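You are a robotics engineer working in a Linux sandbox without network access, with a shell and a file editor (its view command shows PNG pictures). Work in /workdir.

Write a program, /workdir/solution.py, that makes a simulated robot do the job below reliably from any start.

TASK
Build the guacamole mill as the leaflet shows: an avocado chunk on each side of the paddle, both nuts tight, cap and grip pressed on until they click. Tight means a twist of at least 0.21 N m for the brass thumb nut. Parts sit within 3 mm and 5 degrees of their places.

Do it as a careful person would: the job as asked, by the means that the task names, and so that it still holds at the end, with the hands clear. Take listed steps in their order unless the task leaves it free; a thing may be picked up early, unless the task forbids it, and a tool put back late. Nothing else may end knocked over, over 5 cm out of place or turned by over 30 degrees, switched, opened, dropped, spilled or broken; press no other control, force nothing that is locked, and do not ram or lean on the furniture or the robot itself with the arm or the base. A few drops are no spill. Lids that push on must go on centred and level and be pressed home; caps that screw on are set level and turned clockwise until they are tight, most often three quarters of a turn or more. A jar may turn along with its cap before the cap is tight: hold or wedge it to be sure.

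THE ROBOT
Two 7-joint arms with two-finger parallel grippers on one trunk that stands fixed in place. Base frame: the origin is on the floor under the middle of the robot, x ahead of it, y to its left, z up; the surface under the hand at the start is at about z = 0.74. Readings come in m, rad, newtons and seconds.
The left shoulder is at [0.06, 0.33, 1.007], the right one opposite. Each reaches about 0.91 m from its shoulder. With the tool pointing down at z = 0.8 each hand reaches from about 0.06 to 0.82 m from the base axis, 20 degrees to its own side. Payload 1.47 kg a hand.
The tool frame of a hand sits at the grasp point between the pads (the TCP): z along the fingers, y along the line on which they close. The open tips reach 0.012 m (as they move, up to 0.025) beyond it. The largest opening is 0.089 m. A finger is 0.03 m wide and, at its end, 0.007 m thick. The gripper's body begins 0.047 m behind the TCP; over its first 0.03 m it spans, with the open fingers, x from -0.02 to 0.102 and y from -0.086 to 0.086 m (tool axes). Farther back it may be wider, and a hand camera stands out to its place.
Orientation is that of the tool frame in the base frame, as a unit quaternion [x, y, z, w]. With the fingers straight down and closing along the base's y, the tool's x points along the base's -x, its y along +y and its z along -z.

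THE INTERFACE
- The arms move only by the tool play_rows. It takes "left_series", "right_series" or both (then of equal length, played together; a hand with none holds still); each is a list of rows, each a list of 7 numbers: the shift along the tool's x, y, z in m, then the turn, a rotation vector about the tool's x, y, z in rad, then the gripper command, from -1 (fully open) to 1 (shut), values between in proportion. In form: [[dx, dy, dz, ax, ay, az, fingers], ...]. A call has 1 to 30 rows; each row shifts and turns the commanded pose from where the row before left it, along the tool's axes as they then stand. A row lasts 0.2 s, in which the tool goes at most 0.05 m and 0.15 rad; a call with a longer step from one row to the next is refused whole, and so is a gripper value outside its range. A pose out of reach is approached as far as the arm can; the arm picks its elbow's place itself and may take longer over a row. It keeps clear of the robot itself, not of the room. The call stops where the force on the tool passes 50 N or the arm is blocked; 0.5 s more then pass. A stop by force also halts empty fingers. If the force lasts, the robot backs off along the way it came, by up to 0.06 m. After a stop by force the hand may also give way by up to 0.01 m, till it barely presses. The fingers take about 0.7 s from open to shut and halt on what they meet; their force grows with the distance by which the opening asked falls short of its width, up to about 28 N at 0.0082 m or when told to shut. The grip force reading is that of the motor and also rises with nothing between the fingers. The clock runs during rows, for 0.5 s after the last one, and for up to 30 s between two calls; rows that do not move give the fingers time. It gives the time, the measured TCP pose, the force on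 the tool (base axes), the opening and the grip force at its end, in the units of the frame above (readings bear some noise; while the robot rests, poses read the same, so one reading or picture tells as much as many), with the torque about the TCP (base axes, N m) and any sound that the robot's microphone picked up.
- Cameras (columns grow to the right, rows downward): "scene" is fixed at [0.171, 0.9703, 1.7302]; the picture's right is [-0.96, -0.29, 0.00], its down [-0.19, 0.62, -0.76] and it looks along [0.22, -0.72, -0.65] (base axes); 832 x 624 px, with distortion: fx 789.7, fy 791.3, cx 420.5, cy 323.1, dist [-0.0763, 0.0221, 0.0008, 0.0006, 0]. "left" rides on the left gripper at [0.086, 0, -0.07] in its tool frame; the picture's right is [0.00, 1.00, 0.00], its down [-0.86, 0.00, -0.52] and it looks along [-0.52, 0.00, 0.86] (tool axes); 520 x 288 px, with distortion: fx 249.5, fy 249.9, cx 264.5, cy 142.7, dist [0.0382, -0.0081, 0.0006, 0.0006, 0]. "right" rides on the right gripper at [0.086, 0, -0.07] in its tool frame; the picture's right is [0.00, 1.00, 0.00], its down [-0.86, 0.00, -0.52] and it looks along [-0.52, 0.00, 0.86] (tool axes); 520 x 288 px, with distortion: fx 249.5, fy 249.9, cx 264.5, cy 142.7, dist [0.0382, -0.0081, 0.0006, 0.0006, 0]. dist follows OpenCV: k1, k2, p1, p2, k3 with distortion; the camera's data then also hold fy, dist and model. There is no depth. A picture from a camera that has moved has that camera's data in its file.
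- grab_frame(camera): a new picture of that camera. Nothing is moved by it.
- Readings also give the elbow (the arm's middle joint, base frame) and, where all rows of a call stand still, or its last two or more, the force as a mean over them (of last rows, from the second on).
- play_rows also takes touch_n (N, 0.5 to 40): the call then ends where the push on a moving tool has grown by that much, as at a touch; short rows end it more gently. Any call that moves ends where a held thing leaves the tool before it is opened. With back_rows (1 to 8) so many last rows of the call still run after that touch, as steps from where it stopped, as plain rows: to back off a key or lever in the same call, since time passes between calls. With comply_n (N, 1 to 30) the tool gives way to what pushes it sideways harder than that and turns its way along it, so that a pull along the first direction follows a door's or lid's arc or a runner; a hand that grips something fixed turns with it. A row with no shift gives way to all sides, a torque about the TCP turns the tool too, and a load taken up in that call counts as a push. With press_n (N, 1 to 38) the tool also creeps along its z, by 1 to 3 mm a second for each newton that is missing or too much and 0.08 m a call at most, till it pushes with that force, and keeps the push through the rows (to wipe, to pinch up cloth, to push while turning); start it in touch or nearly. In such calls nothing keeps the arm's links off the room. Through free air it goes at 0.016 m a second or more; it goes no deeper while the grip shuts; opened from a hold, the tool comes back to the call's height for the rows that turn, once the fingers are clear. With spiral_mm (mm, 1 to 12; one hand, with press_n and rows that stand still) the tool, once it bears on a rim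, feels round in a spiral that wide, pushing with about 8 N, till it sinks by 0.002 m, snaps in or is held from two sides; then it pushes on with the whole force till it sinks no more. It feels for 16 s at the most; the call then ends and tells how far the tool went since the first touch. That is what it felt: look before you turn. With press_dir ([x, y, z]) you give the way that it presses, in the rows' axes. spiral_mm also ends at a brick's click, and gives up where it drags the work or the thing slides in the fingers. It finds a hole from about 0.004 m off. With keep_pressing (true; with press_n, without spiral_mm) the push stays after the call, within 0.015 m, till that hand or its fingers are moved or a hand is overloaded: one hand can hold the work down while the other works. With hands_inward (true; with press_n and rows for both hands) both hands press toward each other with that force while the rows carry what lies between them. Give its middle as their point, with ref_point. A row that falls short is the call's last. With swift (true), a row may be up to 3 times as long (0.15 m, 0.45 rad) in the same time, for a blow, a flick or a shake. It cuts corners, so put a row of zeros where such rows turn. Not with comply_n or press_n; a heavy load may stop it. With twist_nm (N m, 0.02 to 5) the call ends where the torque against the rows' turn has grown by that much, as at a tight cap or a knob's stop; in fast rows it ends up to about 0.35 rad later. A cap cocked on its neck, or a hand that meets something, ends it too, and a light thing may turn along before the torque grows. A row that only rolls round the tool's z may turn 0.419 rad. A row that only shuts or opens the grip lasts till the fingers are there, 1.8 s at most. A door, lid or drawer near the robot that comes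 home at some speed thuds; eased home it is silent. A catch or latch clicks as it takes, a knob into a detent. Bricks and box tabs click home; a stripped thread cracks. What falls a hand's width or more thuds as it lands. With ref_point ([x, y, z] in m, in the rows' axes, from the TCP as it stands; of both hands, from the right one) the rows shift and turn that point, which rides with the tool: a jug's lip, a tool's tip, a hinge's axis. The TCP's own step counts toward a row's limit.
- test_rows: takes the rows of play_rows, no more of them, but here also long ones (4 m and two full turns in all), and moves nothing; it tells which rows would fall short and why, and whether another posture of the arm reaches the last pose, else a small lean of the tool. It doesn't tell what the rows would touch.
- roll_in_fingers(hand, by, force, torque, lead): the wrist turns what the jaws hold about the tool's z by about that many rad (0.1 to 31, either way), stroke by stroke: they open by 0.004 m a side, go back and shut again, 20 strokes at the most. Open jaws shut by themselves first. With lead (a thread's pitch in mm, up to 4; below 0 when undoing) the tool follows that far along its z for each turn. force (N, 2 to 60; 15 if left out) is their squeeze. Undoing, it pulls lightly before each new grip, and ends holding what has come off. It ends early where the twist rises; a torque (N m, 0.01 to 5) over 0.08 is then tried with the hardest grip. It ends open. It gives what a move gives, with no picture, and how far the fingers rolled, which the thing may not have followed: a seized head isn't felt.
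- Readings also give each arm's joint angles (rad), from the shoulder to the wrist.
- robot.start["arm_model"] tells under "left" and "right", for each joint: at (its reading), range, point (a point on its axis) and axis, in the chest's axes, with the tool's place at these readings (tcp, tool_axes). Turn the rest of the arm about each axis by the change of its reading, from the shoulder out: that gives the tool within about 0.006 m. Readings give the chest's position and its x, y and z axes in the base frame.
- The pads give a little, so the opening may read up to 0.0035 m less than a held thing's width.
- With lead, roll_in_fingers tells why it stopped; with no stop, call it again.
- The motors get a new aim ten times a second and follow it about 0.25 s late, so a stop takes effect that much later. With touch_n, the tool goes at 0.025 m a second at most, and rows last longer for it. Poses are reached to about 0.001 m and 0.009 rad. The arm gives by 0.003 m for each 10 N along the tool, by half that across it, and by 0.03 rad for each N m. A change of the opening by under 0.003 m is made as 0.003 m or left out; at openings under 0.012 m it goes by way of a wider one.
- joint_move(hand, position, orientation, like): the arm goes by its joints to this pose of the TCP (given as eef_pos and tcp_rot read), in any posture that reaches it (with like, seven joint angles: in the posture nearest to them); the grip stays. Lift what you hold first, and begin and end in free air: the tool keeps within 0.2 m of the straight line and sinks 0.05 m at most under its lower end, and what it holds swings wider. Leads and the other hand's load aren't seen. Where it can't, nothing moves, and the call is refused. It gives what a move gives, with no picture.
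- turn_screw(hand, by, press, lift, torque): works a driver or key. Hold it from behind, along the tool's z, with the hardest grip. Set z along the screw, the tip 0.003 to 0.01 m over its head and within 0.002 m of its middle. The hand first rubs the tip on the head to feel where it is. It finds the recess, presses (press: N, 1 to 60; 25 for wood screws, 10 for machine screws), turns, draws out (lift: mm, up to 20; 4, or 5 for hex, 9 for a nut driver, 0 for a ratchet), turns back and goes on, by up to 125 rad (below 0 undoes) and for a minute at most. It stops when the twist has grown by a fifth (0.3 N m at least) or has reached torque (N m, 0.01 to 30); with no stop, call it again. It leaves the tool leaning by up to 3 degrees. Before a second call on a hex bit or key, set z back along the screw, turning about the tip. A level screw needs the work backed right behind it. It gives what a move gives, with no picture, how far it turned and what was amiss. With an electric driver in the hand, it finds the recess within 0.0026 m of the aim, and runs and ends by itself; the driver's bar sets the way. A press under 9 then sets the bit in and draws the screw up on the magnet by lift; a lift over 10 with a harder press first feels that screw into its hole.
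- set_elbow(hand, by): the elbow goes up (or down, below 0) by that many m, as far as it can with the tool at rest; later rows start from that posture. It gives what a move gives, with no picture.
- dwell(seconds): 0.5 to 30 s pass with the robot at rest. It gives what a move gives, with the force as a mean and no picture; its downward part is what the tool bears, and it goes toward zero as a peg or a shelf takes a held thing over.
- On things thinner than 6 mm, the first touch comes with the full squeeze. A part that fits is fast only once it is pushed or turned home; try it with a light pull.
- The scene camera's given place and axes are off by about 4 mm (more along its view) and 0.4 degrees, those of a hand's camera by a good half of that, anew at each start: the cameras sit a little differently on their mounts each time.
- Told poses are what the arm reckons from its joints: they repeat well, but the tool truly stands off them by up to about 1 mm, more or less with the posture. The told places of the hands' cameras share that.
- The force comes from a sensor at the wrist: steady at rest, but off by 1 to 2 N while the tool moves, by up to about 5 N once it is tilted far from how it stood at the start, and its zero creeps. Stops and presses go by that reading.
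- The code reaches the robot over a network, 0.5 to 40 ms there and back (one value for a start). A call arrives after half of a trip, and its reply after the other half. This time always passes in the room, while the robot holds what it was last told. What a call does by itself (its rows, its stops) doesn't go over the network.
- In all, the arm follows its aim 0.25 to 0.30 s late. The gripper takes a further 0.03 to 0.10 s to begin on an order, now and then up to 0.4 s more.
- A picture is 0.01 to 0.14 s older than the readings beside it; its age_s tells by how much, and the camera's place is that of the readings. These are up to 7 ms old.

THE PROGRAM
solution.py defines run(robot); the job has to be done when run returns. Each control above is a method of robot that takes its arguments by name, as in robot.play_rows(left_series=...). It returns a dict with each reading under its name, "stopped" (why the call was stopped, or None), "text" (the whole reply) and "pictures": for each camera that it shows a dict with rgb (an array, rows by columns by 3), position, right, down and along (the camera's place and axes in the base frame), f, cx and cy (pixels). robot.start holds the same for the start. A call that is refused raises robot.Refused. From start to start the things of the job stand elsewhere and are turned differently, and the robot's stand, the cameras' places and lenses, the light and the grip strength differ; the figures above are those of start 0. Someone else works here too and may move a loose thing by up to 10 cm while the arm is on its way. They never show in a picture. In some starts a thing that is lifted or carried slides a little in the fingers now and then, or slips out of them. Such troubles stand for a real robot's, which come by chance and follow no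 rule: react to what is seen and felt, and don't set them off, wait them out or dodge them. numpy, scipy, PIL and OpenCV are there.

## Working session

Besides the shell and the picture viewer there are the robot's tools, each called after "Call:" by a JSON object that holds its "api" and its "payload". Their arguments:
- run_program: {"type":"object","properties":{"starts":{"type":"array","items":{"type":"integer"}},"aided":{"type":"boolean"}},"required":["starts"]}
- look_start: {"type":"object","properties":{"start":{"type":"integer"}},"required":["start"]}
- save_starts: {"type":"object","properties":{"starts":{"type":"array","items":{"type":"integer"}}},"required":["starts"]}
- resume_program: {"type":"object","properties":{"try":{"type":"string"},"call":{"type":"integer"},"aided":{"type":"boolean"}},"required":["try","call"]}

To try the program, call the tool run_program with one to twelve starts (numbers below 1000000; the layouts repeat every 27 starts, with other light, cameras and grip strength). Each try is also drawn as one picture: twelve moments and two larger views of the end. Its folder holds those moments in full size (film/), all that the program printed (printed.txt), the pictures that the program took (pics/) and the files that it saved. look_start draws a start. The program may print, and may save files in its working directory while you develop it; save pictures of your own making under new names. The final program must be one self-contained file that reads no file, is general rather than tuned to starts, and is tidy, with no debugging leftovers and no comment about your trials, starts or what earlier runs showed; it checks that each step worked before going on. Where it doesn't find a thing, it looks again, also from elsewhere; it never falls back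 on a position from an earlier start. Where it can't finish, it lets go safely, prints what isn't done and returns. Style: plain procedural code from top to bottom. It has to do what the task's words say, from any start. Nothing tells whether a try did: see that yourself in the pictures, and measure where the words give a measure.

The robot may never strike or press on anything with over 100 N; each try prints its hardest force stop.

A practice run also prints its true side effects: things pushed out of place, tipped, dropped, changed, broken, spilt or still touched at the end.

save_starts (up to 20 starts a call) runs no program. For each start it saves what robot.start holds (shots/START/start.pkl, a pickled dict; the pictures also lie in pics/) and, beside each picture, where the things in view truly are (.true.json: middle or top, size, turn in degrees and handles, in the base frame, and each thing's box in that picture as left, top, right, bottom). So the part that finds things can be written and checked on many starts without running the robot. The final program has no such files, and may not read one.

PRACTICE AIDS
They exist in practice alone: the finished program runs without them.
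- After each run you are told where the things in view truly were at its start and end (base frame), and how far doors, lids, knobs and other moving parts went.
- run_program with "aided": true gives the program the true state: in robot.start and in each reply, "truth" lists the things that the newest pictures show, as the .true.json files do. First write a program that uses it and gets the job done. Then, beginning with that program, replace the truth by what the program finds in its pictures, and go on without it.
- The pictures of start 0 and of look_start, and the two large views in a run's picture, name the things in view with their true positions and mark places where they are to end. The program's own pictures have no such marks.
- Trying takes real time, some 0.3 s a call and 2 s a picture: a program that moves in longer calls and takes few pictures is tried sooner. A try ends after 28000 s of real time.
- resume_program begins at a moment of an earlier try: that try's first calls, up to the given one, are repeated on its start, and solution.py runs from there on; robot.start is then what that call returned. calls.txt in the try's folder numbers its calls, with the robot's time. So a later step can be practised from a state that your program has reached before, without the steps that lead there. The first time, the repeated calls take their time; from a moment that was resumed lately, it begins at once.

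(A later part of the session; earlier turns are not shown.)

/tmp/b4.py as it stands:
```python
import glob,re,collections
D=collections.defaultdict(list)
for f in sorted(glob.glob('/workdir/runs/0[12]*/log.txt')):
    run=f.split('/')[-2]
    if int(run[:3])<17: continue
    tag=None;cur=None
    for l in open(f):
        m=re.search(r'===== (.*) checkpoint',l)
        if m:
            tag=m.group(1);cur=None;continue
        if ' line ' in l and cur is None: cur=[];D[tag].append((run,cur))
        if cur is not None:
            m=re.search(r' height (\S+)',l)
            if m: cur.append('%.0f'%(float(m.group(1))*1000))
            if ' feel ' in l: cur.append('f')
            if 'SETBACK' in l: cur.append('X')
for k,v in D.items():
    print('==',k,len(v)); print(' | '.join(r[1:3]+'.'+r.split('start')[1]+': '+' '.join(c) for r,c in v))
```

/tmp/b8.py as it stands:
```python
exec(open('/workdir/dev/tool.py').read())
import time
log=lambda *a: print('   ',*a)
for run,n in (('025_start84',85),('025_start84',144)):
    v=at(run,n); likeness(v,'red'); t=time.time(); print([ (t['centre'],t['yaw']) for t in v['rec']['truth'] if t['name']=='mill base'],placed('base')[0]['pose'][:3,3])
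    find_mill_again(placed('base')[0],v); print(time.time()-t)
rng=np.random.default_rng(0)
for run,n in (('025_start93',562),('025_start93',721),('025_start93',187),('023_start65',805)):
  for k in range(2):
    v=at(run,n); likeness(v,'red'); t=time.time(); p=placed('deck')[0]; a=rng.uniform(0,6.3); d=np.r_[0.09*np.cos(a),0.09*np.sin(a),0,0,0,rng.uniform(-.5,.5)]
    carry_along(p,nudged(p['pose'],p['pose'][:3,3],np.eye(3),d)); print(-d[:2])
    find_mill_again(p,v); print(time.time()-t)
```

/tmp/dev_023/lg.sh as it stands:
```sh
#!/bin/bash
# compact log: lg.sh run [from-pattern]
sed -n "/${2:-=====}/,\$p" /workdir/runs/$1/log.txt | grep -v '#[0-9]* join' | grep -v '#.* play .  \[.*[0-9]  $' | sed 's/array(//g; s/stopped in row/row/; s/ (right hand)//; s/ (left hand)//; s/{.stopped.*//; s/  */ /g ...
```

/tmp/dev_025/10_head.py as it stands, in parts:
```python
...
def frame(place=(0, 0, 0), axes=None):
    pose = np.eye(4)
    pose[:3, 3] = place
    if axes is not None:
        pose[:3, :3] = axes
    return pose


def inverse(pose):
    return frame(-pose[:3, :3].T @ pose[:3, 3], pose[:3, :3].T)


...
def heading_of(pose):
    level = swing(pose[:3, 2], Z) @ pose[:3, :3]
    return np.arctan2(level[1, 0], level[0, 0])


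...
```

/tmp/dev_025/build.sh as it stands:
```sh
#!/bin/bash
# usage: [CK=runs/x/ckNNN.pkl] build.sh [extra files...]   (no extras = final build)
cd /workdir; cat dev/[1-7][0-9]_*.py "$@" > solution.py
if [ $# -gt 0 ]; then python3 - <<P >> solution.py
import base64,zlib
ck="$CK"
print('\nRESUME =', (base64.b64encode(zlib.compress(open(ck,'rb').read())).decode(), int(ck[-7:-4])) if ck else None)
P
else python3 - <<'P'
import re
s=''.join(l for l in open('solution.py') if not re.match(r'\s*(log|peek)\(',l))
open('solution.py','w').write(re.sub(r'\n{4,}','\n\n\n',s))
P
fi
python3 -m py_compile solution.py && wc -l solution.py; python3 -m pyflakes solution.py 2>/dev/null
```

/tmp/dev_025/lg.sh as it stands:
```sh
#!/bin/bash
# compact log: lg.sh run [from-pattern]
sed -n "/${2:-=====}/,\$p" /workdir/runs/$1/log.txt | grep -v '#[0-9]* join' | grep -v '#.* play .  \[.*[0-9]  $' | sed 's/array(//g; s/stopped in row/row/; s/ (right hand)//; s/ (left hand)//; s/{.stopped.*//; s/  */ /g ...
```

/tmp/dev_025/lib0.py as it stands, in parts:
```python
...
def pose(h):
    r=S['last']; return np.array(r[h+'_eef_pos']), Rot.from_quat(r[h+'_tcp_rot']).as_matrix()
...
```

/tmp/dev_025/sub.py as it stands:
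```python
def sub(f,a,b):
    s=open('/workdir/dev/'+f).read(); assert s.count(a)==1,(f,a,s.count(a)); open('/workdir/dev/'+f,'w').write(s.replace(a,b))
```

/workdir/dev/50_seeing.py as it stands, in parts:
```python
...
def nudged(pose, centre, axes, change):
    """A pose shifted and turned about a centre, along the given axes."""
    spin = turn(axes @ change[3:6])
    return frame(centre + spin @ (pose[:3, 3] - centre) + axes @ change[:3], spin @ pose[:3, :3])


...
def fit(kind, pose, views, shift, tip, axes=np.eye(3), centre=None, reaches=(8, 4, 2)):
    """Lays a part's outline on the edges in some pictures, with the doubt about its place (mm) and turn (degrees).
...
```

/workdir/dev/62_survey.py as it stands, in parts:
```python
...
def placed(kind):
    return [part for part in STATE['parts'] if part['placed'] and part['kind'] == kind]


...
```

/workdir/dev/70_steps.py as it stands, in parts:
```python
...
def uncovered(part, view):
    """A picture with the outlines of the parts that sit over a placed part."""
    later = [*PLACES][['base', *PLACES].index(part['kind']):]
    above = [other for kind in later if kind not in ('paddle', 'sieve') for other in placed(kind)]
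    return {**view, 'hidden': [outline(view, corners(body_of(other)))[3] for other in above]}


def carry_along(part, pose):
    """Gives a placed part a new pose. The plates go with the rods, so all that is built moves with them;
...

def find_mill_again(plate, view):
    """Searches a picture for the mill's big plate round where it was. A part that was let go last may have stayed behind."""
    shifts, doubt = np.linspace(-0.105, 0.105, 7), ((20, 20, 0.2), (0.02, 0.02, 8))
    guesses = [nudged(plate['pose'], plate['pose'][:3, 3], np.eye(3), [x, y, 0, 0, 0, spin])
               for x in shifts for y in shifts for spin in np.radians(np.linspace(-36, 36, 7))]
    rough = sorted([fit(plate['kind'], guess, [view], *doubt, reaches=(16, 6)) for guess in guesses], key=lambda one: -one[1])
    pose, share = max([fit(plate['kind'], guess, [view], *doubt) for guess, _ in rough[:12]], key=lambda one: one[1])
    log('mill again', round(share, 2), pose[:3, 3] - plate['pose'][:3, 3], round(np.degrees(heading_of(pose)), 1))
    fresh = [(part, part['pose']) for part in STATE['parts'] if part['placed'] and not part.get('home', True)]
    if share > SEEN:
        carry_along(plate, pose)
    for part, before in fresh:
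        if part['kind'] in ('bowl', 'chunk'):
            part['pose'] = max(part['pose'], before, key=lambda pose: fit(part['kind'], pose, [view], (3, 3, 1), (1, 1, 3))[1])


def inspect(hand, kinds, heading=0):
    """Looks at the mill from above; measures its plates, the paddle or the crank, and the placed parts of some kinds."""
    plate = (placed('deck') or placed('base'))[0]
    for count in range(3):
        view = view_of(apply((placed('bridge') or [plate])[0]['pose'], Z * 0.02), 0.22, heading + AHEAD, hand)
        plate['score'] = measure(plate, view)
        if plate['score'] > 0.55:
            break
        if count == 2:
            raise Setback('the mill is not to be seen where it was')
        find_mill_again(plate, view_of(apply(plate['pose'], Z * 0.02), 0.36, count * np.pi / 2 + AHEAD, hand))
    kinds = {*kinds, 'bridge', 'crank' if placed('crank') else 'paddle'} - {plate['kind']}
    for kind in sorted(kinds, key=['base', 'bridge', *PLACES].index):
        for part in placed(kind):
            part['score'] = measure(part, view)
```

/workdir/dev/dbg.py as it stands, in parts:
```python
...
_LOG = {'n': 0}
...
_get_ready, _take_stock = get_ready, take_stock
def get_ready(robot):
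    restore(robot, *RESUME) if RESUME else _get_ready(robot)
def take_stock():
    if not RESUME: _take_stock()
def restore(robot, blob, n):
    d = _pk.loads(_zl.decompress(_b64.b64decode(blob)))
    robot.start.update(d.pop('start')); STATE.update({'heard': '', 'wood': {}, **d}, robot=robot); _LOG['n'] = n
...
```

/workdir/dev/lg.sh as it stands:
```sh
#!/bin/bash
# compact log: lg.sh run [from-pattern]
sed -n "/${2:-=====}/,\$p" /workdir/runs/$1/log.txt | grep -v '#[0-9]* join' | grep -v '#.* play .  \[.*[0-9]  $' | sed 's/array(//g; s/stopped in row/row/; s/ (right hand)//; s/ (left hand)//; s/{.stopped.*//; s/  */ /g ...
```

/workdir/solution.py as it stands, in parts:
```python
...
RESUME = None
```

```bash
cd /workdir; cat > /tmp/e4.py <<'E'
exec(open('/workdir/dev/sub.py').read())
s=open('/workdir/dev/70_steps.py').read()
a=s.index('def find_mill_again'); b=s.index('def inspect')
s=s[:a]+'''def find_mill_again(plate, view):
    """Searches a picture for the mill's big plate round where it was. A part that was let go last may have stayed behind."""
    fresh = [(part, part['pose']) for part in placed('bowl') + placed('chunk') if not part['home']]
    shifts, doubt, found = np.linspace(-0.105, 0.105, 7), ((20, 20, 0.2), (0.02, 0.02, 8)), [(plate['pose'], 0.45)]
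    guesses = [nudged(plate['pose'], plate['pose'][:3, 3], np.eye(3), [x, y, 0, 0, 0, spin])
               for x in shifts for y in shifts for spin in np.radians(np.linspace(-48, 48, 9))]
    rough = [fit(plate['kind'], guess, [view], *doubt, reaches=(16, 6)) for guess in guesses]
    for guess, _ in sorted(rough, key=lambda fitted: -fitted[1])[:30]:
        carry_along(plate, guess)
        found.append(fit(plate['kind'], guess, [uncovered(plate, view)], *doubt))
    carry_along(plate, max(found, key=lambda fitted: fitted[1])[0])
    log('mill again', round(max(f[1] for f in found), 2), plate['pose'][:3, 3] - found[0][0][:3, 3], round(np.degrees(heading_of(plate['pose'])), 1))
    for part, before in fresh:
        part['pose'] = max(part['pose'], before, key=lambda pose: fit(part['kind'], pose, [view], (3, 3, 1), (1, 1, 3))[1])


'''+s[b:]
open('/workdir/dev/70_steps.py','w').write(s)
sub('dbg.py',"restore(robot, *RESUME) if RESUME else _get_ready(robot)","_LOG['resumed'] = RESUME and robot.start['time'] > 1\n    restore(robot, *RESUME) if _LOG['resumed'] else _get_ready(robot)")
sub('dbg.py',"if not RESUME: _take_stock()","if not _LOG['resumed']: _take_stock()")
E
python3 /tmp/e4.py; sed -i "s/v=at(run,n); likeness(v,'red'); t=time.time(); p=/v=at(run,n); likeness(v,'red'); [q.setdefault('home',True) for q in STATE['parts']]; t=time.time(); p=/" /tmp/b8.py; python3 /tmp/b8.py; dev/build.sh dev/dbg.py
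```

```text
[([0.565, -0.05, 0.852], -90.0)] [ 0.5655 -0.0498  0.7518]
    mill again 0.98 [-0.0001  0.     -0.    ] -0.1
3.500537395477295
[([0.596, -0.023, 0.852], -73.0)] [ 0.5654 -0.0498  0.7518]
    mill again 0.94 [ 0.0302  0.027  -0.    ] 17.4
3.405534029006958
[0.0579 0.0689]
    mill again 0.96 [0.0585 0.0686 0.    ] 178.9
2.8406410217285156
[-0.087 -0.023]
    mill again 0.96 [-0.0865 -0.0232  0.    ] 178.9
2.8864147663116455
[-0.036   0.0825]
    mill again 0.96 [-0.0353  0.0838 -0.    ] 179.3
3.1602017879486084
[0.07   0.0566]
    mill again 0.96 [ 0.0707  0.0579 -0.    ] 179.3
3.125157117843628
[0.0864 0.0252]
    mill again 0.83 [0.0861 0.0251 0.0002] -179.7
2.4566404819488525
[-0.0373  0.0819]
    mill again 0.83 [-0.0377  0.0819  0.0002] -179.7
2.7739078998565674
[-0.0572  0.0695]
    mill again 0.9 [-0.0575  0.07    0.    ] -173.5
3.351947069168091
[0.0104 0.0894]
    mill again 0.9 [0.0101 0.09   0.    ] -173.5
3.2346973419189453
2019 solution.py
```

```bash
cd /workdir; python3 - <<'E'
exec(open('/workdir/dev/sub.py').read())
sub('10_head.py',"    return frame(-pose[:3, :3].T @ pose[:3, 3], pose[:3, :3].T)","    return np.linalg.inv(pose)")
E
python3 /tmp/b8.py | grep again; dev/build.sh dev/dbg.py; rm -rf /tmp/dev_026; cp -r dev /tmp/dev_026
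```

```text
    mill again 0.98 [-0.0001  0.     -0.    ] -0.1
    mill again 0.94 [ 0.0302  0.027  -0.    ] 17.4
    mill again 0.96 [0.0585 0.0686 0.    ] -179.8
    mill again 0.96 [-0.0865 -0.0232  0.    ] -179.8
    mill again 0.96 [-0.0353  0.0838 -0.    ] -179.4
    mill again 0.96 [ 0.0707  0.0579 -0.    ] -179.4
    mill again 0.83 [0.0861 0.0251 0.0002] -179.7
    mill again 0.83 [-0.0377  0.0819  0.0002] -179.7
    mill again 0.9 [-0.0575  0.07    0.    ] -179.4
    mill again 0.9 [0.0101 0.09   0.    ] -179.4
2019 solution.py
```

Call:
{"api": "run_program", "payload": {"starts": [113,99,84,140], "aided": true}}

```text
start 113: the program ran to its end; ended at 1840 s after 890 calls; force stops 0; side effects: none; picture: runs/026_start113/film.png
truly, at the start (base frame, m): mill base middle [0.465, -0.05, 0.852], turned -90.0 degrees; little blue bowl middle [0.49, -0.27, 0.78], turned -90.0 degrees; long spacer middle [0.58, -0.362, 0.777], turned -94.0 degrees; short spacer middle [0.415, -0.47, 0.782], turned -26.0 degrees; long spacer middle [0.338, -0.321, 0.789], turned 77.0 degrees; short spacer middle [0.247, -0.24, 0.782], turned -133.0 degrees; hopper deck middle [0.485, 0.24, 0.767], turned -90.0 degrees; steel hopper middle [0.284, 0.344, 0.785], turned 158.0 degrees; sieve disc middle [0.315, 0.155, 0.761], turned -90.0 degrees; mashing paddle middle [0.38, -0.395, 0.816], turned -90.0 degrees; peeled avocado chunk middle [0.372, -0.25, 0.766], turned -90.0 degrees; peeled avocado chunk middle [0.302, -0.25, 0.766], turned -90.0 degrees; bearing bridge middle [0.345, -0.05, 0.768], turned -90.0 degrees; black crank middle [0.28, 0.019, 0.777], turned -90.0 degrees; brass thumb nut middle [0.426, -0.406, 0.759], turned -110.0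 degrees; brass thumb nut middle [0.269, -0.491, 0.75], turned -100.0 degrees
truly, at the end (base frame, m): mill base middle [0.464, -0.05, 0.852], turned -90.0 degrees; little blue bowl middle [0.464, -0.049, 0.802], turned 13.0 degrees; long spacer middle [0.464, 0.042, 0.811], turned 110.0 degrees; short spacer middle [0.464, 0.043, 0.891], turned -94.0 degrees; hopper deck middle [0.465, -0.049, 0.855], turned -90.0 degrees; steel hopper middle [0.466, -0.049, 0.876], turned 98.0 degrees; mashing paddle middle [0.465, -0.051, 0.914], turned -108.0 degrees; peeled avocado chunk middle [0.439, -0.05, 0.864], turned 89.0 degrees; bearing bridge middle [0.465, -0.05, 0.928], turned -90.0 degrees; black crank middle [0.454, -0.082, 0.969], turned -109.0 degrees; brass thumb nut middle [0.464, 0.042, 0.942], turned -36.0 degrees; brass thumb nut middle [0.465, -0.142, 0.942], turned -24.0 degrees; brass shaft cap middle [0.701, -0.466, 0.749], turned -11.0 degrees; green crank grip middle [0.3, -0.191, 0.764], turned -27.0 degrees; red tape gun middle [0.474, 0.619, 0.769], turned 10.0 degrees
Setback: there is no way to move the nut aside.
Setback: there is no way to move the nut aside.
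Setback: there is no way to move the nut aside.
Setback: there is no way to move the nut aside.
Setback: the crank does not find its way in.
Setback: the cap does not click.
Setback: there is no way to move the cap aside.
Setback: there is no way to move the cap aside.
Setback: there is no way to move the cap aside.
Setback: there is no way to move the cap aside.
Setback: there is no way to move the cap aside.
Setback: there is no way to move the cap aside.
Not done: cap, grip.

start 99: the program ran to its end; ended at 2084 s after 1109 calls; force stops 0; side effects: none; picture: runs/026_start99/film.png
truly, at the start (base frame, m): mill base middle [0.655, -0.1, 0.852], turned -90.0 degrees; little blue bowl middle [0.682, -0.32, 0.78], turned -90.0 degrees; long spacer middle [0.806, -0.417, 0.749], turned 90.0 degrees; short spacer middle [0.595, -0.565, 0.749], turned -175.0 degrees; long spacer middle [0.804, -0.449, 0.749], turned -96.0 degrees; short spacer middle [0.74, -0.529, 0.782], turned -84.0 degrees; hopper deck middle [0.674, 0.19, 0.767], turned -90.0 degrees; steel hopper middle [0.522, 0.269, 0.785], turned 3.0 degrees; sieve disc middle [0.504, 0.104, 0.761], turned -90.0 degrees; mashing paddle middle [0.573, -0.446, 0.816], turned -90.0 degrees; peeled avocado chunk middle [0.563, -0.301, 0.766], turned -90.0 degrees; peeled avocado chunk middle [0.493, -0.301, 0.766], turned -90.0 degrees; bearing bridge middle [0.535, -0.101, 0.768], turned -90.0 degrees; black crank middle [0.47, -0.032, 0.777], turned -90.0 degrees; brass thumb nut middle [0.498, -0.42, 0.759], turned 90.0 degrees; brass thumb nut middle [0.482, -0.51, 0.759], turned 149.0 degrees
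truly, at the end (base frame, m): mill base middle [0.652, -0.104, 0.852], turned -90.0 degrees; little blue bowl middle [0.653, -0.104, 0.802], turned 15.0 degrees; long spacer middle [0.652, -0.013, 0.811], turned -82.0 degrees; short spacer middle [0.595, -0.565, 0.749], turned -175.0 degrees; short spacer middle [0.74, -0.529, 0.782], turned -84.0 degrees; hopper deck middle [0.652, -0.105, 0.855], turned -90.0 degrees; steel hopper middle [0.652, -0.105, 0.876], turned 29.0 degrees; peeled avocado chunk middle [0.484, 0.137, 0.766], turned -90.0 degrees; bearing bridge middle [0.64, -0.362, 0.759], turned -180.0 degrees; black crank middle [0.47, -0.033, 0.777], turned -90.0 degrees; brass thumb nut middle [0.498, -0.42, 0.759], turned 90.0 degrees; brass thumb nut middle [0.482, -0.511, 0.759], turned 149.0 degrees; brass shaft cap middle [0.491, -0.226, 0.761], turned -25.0 degrees; green crank grip middle [0.446, -0.181, 0.764], turned 21.0 degrees
Setback: the deck meets nothing where it should go.
Setback: the deck meets nothing where it should go.
Setback: the deck does not go into its place.
Setback: the deck meets nothing where it should go.
Setback: the deck meets nothing where it should go.
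Setback: the deck meets nothing where it should go.
Setback: no clear route for the left hand.
Setback: the chunk has left the fingers.
Not done: chunk, short spacer, bridge, nut, crank, cap, grip.

start 84: the program ran to its end; ended at 1653 s after 718 calls; force stops 0; side effects: none; picture: runs/026_start84/film.png
truly, at the start (base frame, m): mill base middle [0.565, -0.05, 0.852], turned -90.0 degrees; little blue bowl middle [0.699, -0.348, 0.774], turned -82.0 degrees; long spacer middle [0.681, -0.235, 0.777], turned 132.0 degrees; short spacer middle [0.466, -0.468, 0.782], turned -174.0 degrees; long spacer middle [0.397, -0.519, 0.749], turned -1.0 degrees; short spacer middle [0.609, -0.528, 0.749], turned -176.0 degrees; hopper deck middle [0.585, 0.24, 0.767], turned -90.0 degrees; steel hopper middle [0.426, 0.369, 0.785], turned -5.0 degrees; sieve disc middle [0.373, 0.156, 0.761], turned 152.0 degrees; mashing paddle middle [0.48, -0.395, 0.816], turned -90.0 degrees; peeled avocado chunk middle [0.472, -0.25, 0.766], turned -90.0 degrees; peeled avocado chunk middle [0.402, -0.25, 0.766], turned -90.0 degrees; bearing bridge middle [0.445, -0.05, 0.768], turned -90.0 degrees; black crank middle [0.38, 0.019, 0.777], turned -90.0 degrees; brass thumb nut middle [0.343, -0.45, 0.759], turned 127.0 degrees; brass thumb nut middle [0.382, -0.333, 0.759], turned -168.0 degrees
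truly, at the end (base frame, m): mill base middle [0.565, -0.05, 0.852], turned -89.0 degrees; long spacer middle [0.564, 0.042, 0.811], turned 162.0 degrees; short spacer middle [0.566, -0.142, 0.891], turned -132.0 degrees; short spacer middle [0.564, 0.042, 0.891], turned 98.0 degrees; hopper deck middle [0.564, -0.05, 0.855], turned -89.0 degrees; steel hopper middle [0.564, -0.05, 0.876], turned -36.0 degrees; mashing paddle middle [0.565, -0.051, 0.914], turned -89.0 degrees; peeled avocado chunk middle [0.536, -0.05, 0.864], turned 89.0 degrees; bearing bridge middle [0.565, -0.05, 0.928], turned -90.0 degrees; black crank middle [0.565, -0.083, 0.97], turned -90.0 degrees; brass thumb nut middle [0.564, 0.042, 0.942], turned -109.0 degrees; brass thumb nut middle [0.566, -0.142, 0.942], turned -115.0 degrees; brass shaft cap middle [0.565, -0.052, 0.977], turned -22.0 degrees; green crank grip middle [0.407, -0.154, 0.764], turned -16.0 degrees
Setback: there is no way to move the grip aside.
Setback: there is no way to move the grip aside.
Setback: there is no way to move the grip aside.
Setback: there is no way to move the grip aside.
Setback: there is no way to move the grip aside.
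Setback: there is no way to move the grip aside.
Setback: there is no way to move the grip aside.
Not done: grip.

start 140: the program ran to its end; ended at 2094 s after 1044 calls; force stops 0; side effects: none; picture: runs/026_start140/film.png
truly, at the start (base frame, m): mill base middle [0.465, -0.05, 0.852], turned -90.0 degrees; little blue bowl middle [0.49, -0.27, 0.78], turned -90.0 degrees; long spacer middle [0.58, -0.362, 0.777], turned -94.0 degrees; short spacer middle [0.415, -0.47, 0.782], turned -26.0 degrees; long spacer middle [0.338, -0.321, 0.789], turned 77.0 degrees; short spacer middle [0.247, -0.24, 0.782], turned -133.0 degrees; hopper deck middle [0.485, 0.24, 0.767], turned -90.0 degrees; steel hopper middle [0.284, 0.344, 0.785], turned 158.0 degrees; sieve disc middle [0.315, 0.155, 0.761], turned -90.0 degrees; mashing paddle middle [0.38, -0.395, 0.816], turned -90.0 degrees; peeled avocado chunk middle [0.372, -0.25, 0.766], turned -90.0 degrees; peeled avocado chunk middle [0.302, -0.25, 0.766], turned -90.0 degrees; bearing bridge middle [0.345, -0.05, 0.768], turned -90.0 degrees; black crank middle [0.28, 0.019, 0.777], turned -90.0 degrees; brass thumb nut middle [0.426, -0.406, 0.759], turned -110.0 degrees; brass thumb nut middle [0.269, -0.491, 0.75], turned -100.0 degrees
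truly, at the end (base frame, m): mill base middle [0.466, -0.05, 0.852], turned -90.0 degrees; short spacer middle [0.465, -0.142, 0.891], turned -126.0 degrees; hopper deck middle [0.465, -0.051, 0.855], turned -90.0 degrees; steel hopper middle [0.465, -0.052, 0.876], turned 141.0 degrees; bearing bridge middle [0.465, -0.05, 0.928], turned -90.0 degrees; black crank middle [0.45, -0.079, 0.969], turned -117.0 degrees; brass thumb nut middle [0.466, -0.142, 0.942], turned -121.0 degrees; brass shaft cap middle [0.667, 0.38, 0.749], turned -180.0 degrees; green crank grip middle [0.3, -0.191, 0.764], turned -27.0 degrees; red tape gun middle [0.474, 0.619, 0.769], turned 10.0 degrees
Setback: the hopper is no longer where it was.
Setback: the cap does not click.
Setback: the cap does not go into its place.
Setback: the cap does not go into its place.
Setback: the cap does not click.
Setback: there is no room to set the cap down as it is held.
Setback: there is no room to set the cap down as it is held.
Setback: there is no room to set the cap down as it is held.
Not done: cap, grip.
```

```bash
cd /workdir; python3 /tmp/b4.py | tr '|' '\n' | grep -E '^==|26\.' | tr '\n' '|' | sed 's/|==/\n==/g'; echo; W=200 dev/lg.sh 026_start113 '===== crank' | grep -v ' line \|#.* look' | cut -c1-150 | head -150
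```

```text
== nut 14| 26.113: 7 | 26.113: 15 15 9 | 26.140: 15 7 | 26.140: 7 | 26.84: 13 6 | 26.84: 7
== crank 8| 26.113: 22 22 X | 26.113: 12 12 0 | 26.140: -1 | 26.84: -1
== cap 9| 26.113: 8 7 4 4 X | 26.140: 2 X | 26.140: 9 8 6 6 5 5 5 X | 26.140: 16 16 16 16 16 X | 26.140: 5 5 4 X | 26.84: 1
== grip 4
== long spacer 23| 26.113: -0 | 26.113: 0 | 26.140: 116 116 1 | 26.140: 116 30 1 | 26.84: -0 | 26.84: -1 | 26.99: 10 2 | 26.99: 137 122 -1
== bowl 9| 26.113: -0 | 26.140: 4 -0 | 26.84: -4 | 26.99: -0
== deck 15| 26.113: 84 76 -1 | 26.140: 86 86 -0 | 26.84: 1 | 26.99: 85 81 81 79 -3 X | 26.99: 86 82 78 -2 X | 26.99: 85 82 82 77 77 76 74 72 70 69 69 66 67 67 66 66 X | 26.99: 85 82 81 78 -4 X | 26.99: 86 84 82 81 77 -5 X | 26.99: 51 -1 X | 26.99: -1
== hopper 9| 26.113: 0 | 26.140: -1 | 26.84: 0 | 26.99: -1
== sieve 9| 26.113: 1 | 26.140: 1 | 26.84: 1 | 26.99: 0
== paddle 9| 26.113: -1 | 26.140: -0 | 26.84: -1 | 26.99: -1
== chunk 17| 26.113: 0 | 26.113: 0 | 26.140: -0 | 26.140: 0 | 26.84: -1 | 26.84: -0 | 26.99: 0
== short spacer 15| 26.113: 13 0 | 26.113: -1 | 26.140: -0 | 26.140: 0 | 26.84: 0 | 26.84: -1
== bridge 13| 26.113: 42 32 8 1 | 26.140: 42 31 -1 | 26.84: 44 32 -0|
1308.2 ===== crank checkpoint 578 real 74754
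1310.0 close look crank [(0.81, [0.2777, 0.0177, 0.758 ]), 0)]
1310.0 plan right 1.4 0.046 tool lean 0
1321.7 #583 play r {'touch_n': 8} [0.2779 0.0105 0.8447] F [0.0, -0.1, 1.3] T [0.0, 0.01, -0.01] w 0.0372 0.1 
1322.4 #584 play r {'touch_n': 8} [0.2776 0.0105 0.8402] F [-0.2, -0.5, 0.8] T [0.06, -0.02, 0.0] w 0.0372 0.1 
1323.4 hover crank 0.52 [0.0003 0.0002 0.009 ] 0
1326.3 #588 play r {'touch_n': 4} [0.2777 0.011 0.8093] F [0.0, -0.5, 0.9] T [0.05, 0.0, 0.0] w 0.0464 0.0 
1328.3 #589 play r {'touch_n': 4} [0.2778 0.0107 0.7885] F [0.0, -0.2, 0.8] T [0.03, -0.01, 0.0] w 0.0464 0.0 
1329.2 in hand 0.42 [-0.0004 0.0001 -0.0027] [-0.0157 -0.023 -0.0866]
1338.5 in hand 0.32 [0. 0.0003 0.0001] [ 0.0954 -0.2898 -0.1735]
1338.5 in hand 0.34 [-0.0014 0.0001 0.0007] [ 0.1433 -4.2721 -0.4035]
1340.8 #597 play r {'touch_n': 8} [ 0.4655 -0.0736 1.0145] F [0.3, -0.2, 0.9] T [0.01, 0.05, 0.0] w 0.024 27.6 
1345.5 #601 play r {'touch_n': 4} [ 0.4649 -0.0736 1.0052] F [0.0, -0.1, 1.3] T [0.01, 0.0, -0.01] w 0.024 27.2 row 6: TOUCH 
1345.5 height 0.0224 [-0.0007 0.0002] True
1346.8 #602 play r {'touch_n': 4} [ 0.4651 -0.0733 1.0053] F [0.3, -0.3, 1.4] T [0.05, 0.04, -0.01] w 0.024 28.4 row 4: TOUCH 
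1346.8 height 0.0224 [-0.0004 0.0004] True
1348.4 peck [0. 0. 0.] [ 0.2223 -0.3467 0. ] -0.1 [-1. -0.6 4.2]
1350.2 peck [-0.9 0. 0. ] [-0.7338 -0.2812 0. ] 0.0 [-0.7 -0.1 4.5]
1351.9 peck [1.2 0.3 0. ] [1.5746 0.0666 0. ] -0.3 [-1.3 -0.7 4.6]
1353.7 peck [0. 0.9 0. ] [0.0976 1.1003 0. ] -0.2 [-1.1 -0.2 4.5]
1355.5 peck [-1.2 0.9 0. ] [-1.6042 1.0388 0. ] -0.1 [-1.3 -0.2 4.6]
1357.5 peck [ 1.2 -0.9 0. ] [ 0.9431 -1.3194 0. ] -0.2 [-1.2 -0.4 4.2]
1359.5 peck [-1.8 -0.3 0. ] [-2.138 -0.4495 0. ] -0.2 [-1. -0.8 4.3]
1361.3 peck [-0.3 -1.2 0. ] [-0.1657 -1.6944 0. ] 0.0 [-1.3 -0.7 4.7]
1363.0 peck [1.2 1.2 0. ] [1.3996 1.1709 0. ] -0.1 [-1.1 0.2 4.4]
1365.0 peck [-1.2 -1.2 0. ] [-1.0654 -1.6741 0. ] -0.2 [-0.5 0.2 3.9]
1367.0 peck [ 2.4 -0.6 0. ] [ 2.5472 -1.1557 0. ] 0.1 [-0.6 0.1 3.9]
1368.8 peck [0.3 0. 0. ] [-0.025 0.1028 0. ] -0.2 [-1.1 0.2 4.3]
1370.6 peck [2.7 0.6 0. ] [2.833 0.0944 0. ] -0.2 [-1.3 0. 3.9]
1372.6 peck [-2.7 0.6 0. ] [-2.6198 0.3616 0. ] -0.2 [-0.9 0.2 4.2]
1374.3 peck [-0.6 1.8 0. ] [-0.3932 1.5115 0. ] -0.3 [-1.2 0.3 4.5]
1376.1 peck [0.6 2.1 0. ] [0.1135 1.8001 0. ] -0.3 [-0.9 0. 5.1]
1378.1 peck [-2.4 -1.5 0. ] [-2.5696 -1.8401 0. ] -0.3 [-0.9 0.1 4. ]
1379.9 peck [-0.9 0.6 0. ] [-1.1202 0.3277 0. ] -0.2 [-0.8 -0.6 5.1]
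1381.9 peck [2.4 1.5 0. ] [2.4647 1.5031 0. ] -0.0 [-0.9 -0.3 4. ]
1384.1 peck [-3.3 -0.6 0. ] [-3.6578 -1.4686 -0. ] -0.1 [ 0.1 -0.1 4.2]
1386.0 peck [0.9 0.3 0. ] [0.977 0.1802 0. ] -0.2 [-1.1 -0.4 5. ]
1387.8 peck [ 1.8 -2.1 0. ] [ 1.9273 -2.7964 -0. ] -0.2 [ 0.2 -0.3 3.8]
1389.8 peck [-2.4 1.8 0. ] [-2.9016 1.1682 0. ] -0.5 [-0.6 -0.2 4.7]
1391.6 peck [-1.5 2.1 0. ] [-1.4771 2.2362 0. ] 0.1 [-0.9 -0.8 4.5]
1393.6 peck [ 0.6 -2.4 0. ] [ 0.068 -2.7438 0. ] -0.1 [-1. -0.6 4.4]
1395.4 peck [ 1.5 -0.9 0. ] [ 1.5948 -1.578 0. ] -0.0 [-1.1 -0.7 3.9]
1397.2 peck [ 3.6 -0.6 0. ] [ 3.5079 -1.0212 0. ] -0.0 [-0.9 -0.7 4.3]
1399.1 peck [1.5 2.4 0. ] [1.8085 1.5617 0. ] -0.1 [-0.7 0.1 4.8]
1401.1 peck [-3.9 0.3 0. ] [-3.5331 -0.2179 0. ] -0.2 [-1. 0. 4.8]
1403.3 peck [3.6 0.9 0. ] [3.7486 0.7738 0. ] -0.1 [-0.1 -0.3 4. ]
1405.3 peck [-1.5 -0.9 0. ] [-1.5137 -1.3065 0. ] -0.2 [-0.8 0.2 4.4]
1407.1 peck [-1.2 -2.7 0. ] [-1.3567 -3.2105 0. ] -0.1 [-0.4 0.4 3.7]
1408.8 peck [ 0. -0.9 0. ] [ 0.4903 -1.1518 0. ] -0.0 [-1.1 -0.3 4.6]
1410.8 peck [-0.3 2.7 0. ] [0.0374 2.8157 0. ] -0.2 [-0.6 0.6 4.6]
1412.8 peck [ 3. -2.1 0. ] [ 3.2222 -2.2712 0. ] 0.0 [-0.2 0.1 4.2]
1414.6 peck [ 1.8 -0.6 0. ] [ 1.8474 -1.1399 0. ] -0.2 [-1. -0.1 4. ]
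1416.6 peck [-3.9 1.2 0. ] [-3.5105 0.7819 0. ] -0.2 [-0.8 0.4 3.8]
1418.6 peck [1.2 2.4 0. ] [1.6199 2.0661 0. ] 0.0 [-0.9 -0.4 4.1]
1420.5 peck [ 4.5 -0.3 0. ] [ 4.6625 -0.5034 0. ] -0.3 [-0.9 0.3 4.7]
1422.3 peck [3.3 2.1 0. ] [3.8125 1.7164 0. ] -0.1 [-1.2 0. 4.6]
1424.5 peck [-2.7 2.4 0. ] [-2.5732 2.3746 0. ] -0.2 [-0.5 0.4 3.6]
1426.5 peck [-4.5 -0.6 0. ] [-4.5532 -1.095 0. ] -0.3 [-0.6 0.6 4.2]
1428.7 peck [2.4 0.6 0. ] [2.8766 0.1372 0. ] -0.2 [-0.6 0.3 4.1]
1430.7 peck [ 0.9 -2.4 0. ] [ 1.2114 -2.7259 0. ] -0.2 [-0.7 -0.1 4.2]
1432.6 peck [-2.7 -0.9 0. ] [-2.4538 -1.1425 0. ] -0.1 [-0.8 0.3 4.4]
1432.6 SETBACK the crank does not find its way in
1435.1 #650 play r {'touch_n': 6} [ 0.4659 -0.0764 1.0375] F [0.2, -0.1, 0.5] T [0.0, 0.04, -0.02] w 0.024 28.3 
1435.1 in hand 0.34 [-0.0001 -0.0002 0.0001] [-0.1318 0.3871 0.3404]
1435.1 in hand 0.33 [-0.0005 -0.0003 0.0005] [-0.1081 0.9654 0.2177]
1445.9 #653 play r {'touch_n': 8} [0.2772 0.0102 0.8545] F [0.2, 0.2, 0.6] T [-0.04, 0.03, -0.01] w 0.024 28.3 
1446.7 #654 play r {'touch_n': 8} [0.2772 0.0103 0.8501] F [0.2, 0.2, 0.5] T [-0.04, 0.03, -0.01] w 0.024 28.0 
1450.6 #656 play r {'touch_n': 4} [0.2775 0.01 0.789 ] F [-0.1, -0.6, 3.5] T [-0.03, 0.07, 0.01] w 0.024 28.2 
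1454.4 ===== crank checkpoint 659 real 75127
1461.8 #662 play r {'touch_n': 8} [ 0.2591 -0.0145 0.8868] F [0.3, 0.5, 1.6] T [-0.18, 0.09, -0.01] w 0.032 0.1 
1461.8 close look crank [(0.86, [0.2768, 0.0174, 0.758 ]), 0)]
1461.8 plan right 1.15 0.046 tool lean 0
1464.9 measure deck 0.93 [ 0.4642 -0.0497 0.8483] [ 0.0007 0.0017 -0. ] -179.8
1464.9 measure bridge 0.73 [ 0.4642 -0.0511 0.9199] [-0.0008 -0.0018 -0. ] 0.3
1464.9 measure paddle 1.0 [ 0.4646 -0.0506 0.8489] [ 0.0001 -0.0004 -0. ] 0.4
1474.4 #667 play r {'touch_n': 8} [0.2765 0.0243 0.8449] F [0.2, 0.1, 1.3] T [-0.03, 0.04, 0.0] w 0.032 0.1 
1475.2 #668 play r {'touch_n': 8} [0.2767 0.0243 0.84 ] F [0.2, 0.1, 0.8] T [-0.01, 0.03, -0.01] w 0.032 0.0 
1476.2 hover crank 0.54 [0.0007 0.0007 0.0089] 0
1479.0 #672 play r {'touch_n': 4} [0.2772 0.0252 0.8087] F [0.3, -0.1, 0.8] T [-0.01, 0.04, 0.0] w 0.046 0.0 
1481.0 #673 play r {'touch_n': 4} [0.277 0.0251 0.7889] F [0.2, -0.4, 1.1] T [0.05, 0.04, 0.0] w 0.046 0.0 
1482.2 in hand 0.48 [-0.0002 0.0001 -0.001 ] [ 0.0235 0.0606 -0.2094]
1488.9 in hand 0.53 [ 0.0002 -0. -0. ] [-0.0416 -0.068 -0.2156]
1488.9 in hand 0.54 [ 0.001 -0.0001 -0.0011] [-0.0588 -0.4485 -0.2179]
1491.9 #681 play r {'touch_n': 8} [ 0.4651 -0.0751 1.0157] F [0.1, -0.1, 0.5] T [0.0, 0.01, -0.01] w 0.024 28.1 
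1497.8 #685 play r {'touch_n': 4} [ 0.4647 -0.074 0.9952] F [0.1, -0.1, 1.6] T [0.03, 0.01, 0.0] w 0.024 27.7 row 13: TOUCH 
1497.8 height 0.0123 [-0.0001 0.0006] True
1499.2 #686 play r {'touch_n': 4} [ 0.4648 -0.074 0.9952] F [0.3, 0.0, 1.7] T [0.02, 0.04, -0.01] w 0.024 27.5 row 4: TOUCH 
1499.2 height 0.0123 [0. 0.0006] True
1500.8 peck [0. 0. 0.] [ 0.8999 -0.0153 0. ] -3.8 [0. 0.8 0.2]
1502.9 #688 play r {'touch_n': 4} [ 0.4648 -0.0741 0.9833] F [0.0, -0.1, 1.6] T [0.05, -0.03, -0.01] w 0.024 27.8 row 8: TOUCH 
1502.9 height 0.0004 [0. 0.0008] True
1508.2 ===== crank checkpoint 692 real 75231
1511.7 measure deck 0.93 [ 0.464 -0.0501 0.8483] [ 0.0006 0.0014 -0. ] -179.7
1511.7 measure bridge 0.4 [ 0.4643 -0.0497 0.9199] [-0.0006 -0. -0. ] 0.5
1511.7 measure crank 0.56 [ 0.4641 -0.0509 0.9549] [-0.0004 -0.0015 -0. ] -0.3
1511.7 off crank 0.0018 0.8
1511.7 ===== cap checkpoint 694 real 75236
1513.9 close look cap [(0.72, [ 0.2153, -0.0975, 0.7491]), 90)]
1518.5 close look cap [(0.74, [ 0.2156, -0.099 , 0.7491]), 90)]
1518.5 hole cap top shows False 0.76 52
1525.5 close look cap [(0.74, [ 0.2151, -0.0973, 0.7491]), 90)]
1530.2 close look cap [(0.72, [ 0.2162, -0.0963, 0.7491]), 90)]
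1530.2 hole cap top shows True 0.97 50
1530.2 aside cap right 9.67 0.031
1544.5 #705 play r {'touch_n': 8} [ 0.2162 -0.0962 0.8368] F [0.3, -0.7, 0.5] T [0.09, -0.01, -0.07] w 0.032 0.1 
1545.2 #706 play r {'touch_n': 8} [ 0.2164 -0.0966 0.8312] F [0.0, -1.2, 0.2] T [0.14, -0.03, -0.09] w 0.032 0.0 
1546.0 hover cap 0.59 [-0.0012 0.0012 -0.0007] 90
1549.0 #710 play r {'touch_n': 4} [ 0.2156 -0.0967 0.7909] F [0.6, -0.4, 0.7] T [0.05, 0.0, -0.06] w 0.032 0.1 
1551.0 #711 play r {'touch_n': 4} [ 0.2155 -0.0967 0.7706] F [0.1, -0.5, 0.4] T [0.07, -0.02, -0.05] w 0.032 0.0 
1552.2 in hand 0.34 [-0. -0. -0.0008] [-0.007 0.0024 0.0257]
1561.5 in hand 0.75 [-0.0001 0.0003 -0.0012] [ 0.1255 -0.4549 -0.158 ]
1561.5 in hand 0.8 [-0.0005 0.0004 -0.0004] [ 0.0904 -4.9928 -0.2728]
1564.7 #720 play r {'touch_n': 8} [ 0.6383 -0.3586 0.785 ] F [0.8, 0.1, 0.7] T [-0.08, 0.1, 0.05] w 0.0188 28.2 
1566.9 #721 play r {'touch_n': 4} [ 0.6387 -0.3578 0.7703] F [0.7, 0.0, 0.8] T [-0.07, 0.08, 0.05] w 0.0188 28.1 
1566.9 height -0.0022 [-0.0001 0.0003] False
1570.7 ===== cap checkpoint 724 real 75335
1576.8 #726 play r {'touch_n': 8} [ 0.6061 -0.34 0.8338] F [0.0, -0.1, 1.3] T [0.06, 0.1, 0.01] w 0.0268 0.1 
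1576.8 close look cap [(0.74, [ 0.6371, -0.3561, 0.7492]), 90)]
1580.1 close look cap [(0.72, [ 0.637 , -0.3564, 0.7492]), 90)]
1580.1 hole cap top shows False 0.91 52
1589.7 #731 play r {'touch_n': 8} [ 0.6048 -0.3371 0.8339] F [-0.2, -0.2, 1.4] T [0.07, 0.08, 0.02] w 0.0268 0.1 
1589.7 close look cap [(0.76, [ 0.6368, -0.357 , 0.749 ]), 0)]
1589.7 aside cap right 0.56 0.040999999999999995
1595.5 hover cap 0.59 [ 0.0007 0.0003 -0. ] 0
1598.5 #737 play r {'touch_n': 4} [ 0.6376 -0.3567 0.7884] F [0.6, 0.0, 0.7] T [-0.01, 0.1, 0.0] w 0.0404 0.0 
1600.5 #738 play r {'touch_n': 4} [ 0.6376 -0.3568 0.7685] F [1.0, 0.0, 1.0] T [-0.02, 0.14, -0.01] w 0.0404 0.1 
1601.7 in hand 0.3 [0.0001 0.0001 0.0005] [ 0.0113 -0.0524 0.0006]
1606.3 in hand 0.28 [0.0001 0. 0.0002] [-0.0018 -0.1111 0.0013]
1606.3 in hand 0.31 [ 0.0007 0.0003 -0.0003] [ 0.0429 -1.9967 0.0102]
1609.5 #745 play r {'touch_n': 8} [ 0.6998 -0.4677 0.7803] F [0.5, 0.1, 0.4] T [-0.02, 0.08, -0.01] w 0.0184 28.3 
1611.7 #746 play r {'touch_n': 4} [ 0.7003 -0.4678 0.7682] F [-0.7, 0.0, 4.3] T [0.04, 0.11, -0.01] w 0.018 27.8 
1611.7 height 0.0 [ 0.0003 -0.0001] False
1615.4 ===== cap checkpoint 749 real 75411
1617.5 close look cap [(0.79, [ 0.6994, -0.4678, 0.7492]), 90)]
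1620.3 close look cap [(0.85, [ 0.6998, -0.4664, 0.7487]), 90)]
1620.3 hole cap top shows True 0.91 58
1620.3 plan right 5.26 0.040999999999999995 tool lean 45
1627.5 hover cap 0.42 [ 0.0003 -0.0004 -0.0006] 89
1630.5 #758 play r {'touch_n': 4} [ 0.7012 -0.4592 0.7899] F [-0.2, -1.2, 1.0] T [0.22, -0.04, -0.01] w 0.0412 0.0 
1632.5 #759 play r {'touch_n': 4} [ 0.7011 -0.4593 0.7697] F [-0.2, -0.9, 0.8] T [0.17, -0.05, -0.01] w 0.0412 0.1 
1633.7 in hand 0.39 [-0.0002 -0. -0.0005] [-0.0035 0.0806 -0.0097]
1642.6 in hand 0.78 [-0. 0. -0.0013] [0.0137 0.1487 0.0033]
1642.6 in hand 0.8 [ 0.0002 0. -0.0012] [ 0.0189 -0.5902 0.0102]
1645.3 #767 play r {'touch_n': 8} [ 0.4639 -0.0294 1.0043] F [-0.3, -0.7, 0.5] T [0.16, -0.03, 0.02] w 0.0184 27.4 
1650.2 #771 play r {'touch_n': 4} [ 0.4638 -0.0288 0.992 ] F [0.0, -0.7, 1.5] T [0.17, -0.01, -0.01] w 0.0184 28.1 row 8: TOUCH 
1650.2 height 0.0075 [-0. 0.0009] True
1651.6 #772 play r {'touch_n': 4} [ 0.464 -0.0288 0.9919] F [-0.1, -0.5, 1.7] T [0.18, 0.0, -0.01] w 0.0184 28.0 row 4: TOUCH 
1651.6 height 0.0074 [0.0002 0.0009] True
1653.2 peck [0. 0. 0.] [ 0.1855 -0.0134 0. ] 0.5 [0.3 0.3 7. ]
1655.0 peck [-0.9 0. 0. ] [-0.5285 -0.3878 0. ] -0.4 [0.2 0.4 5.6]
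```

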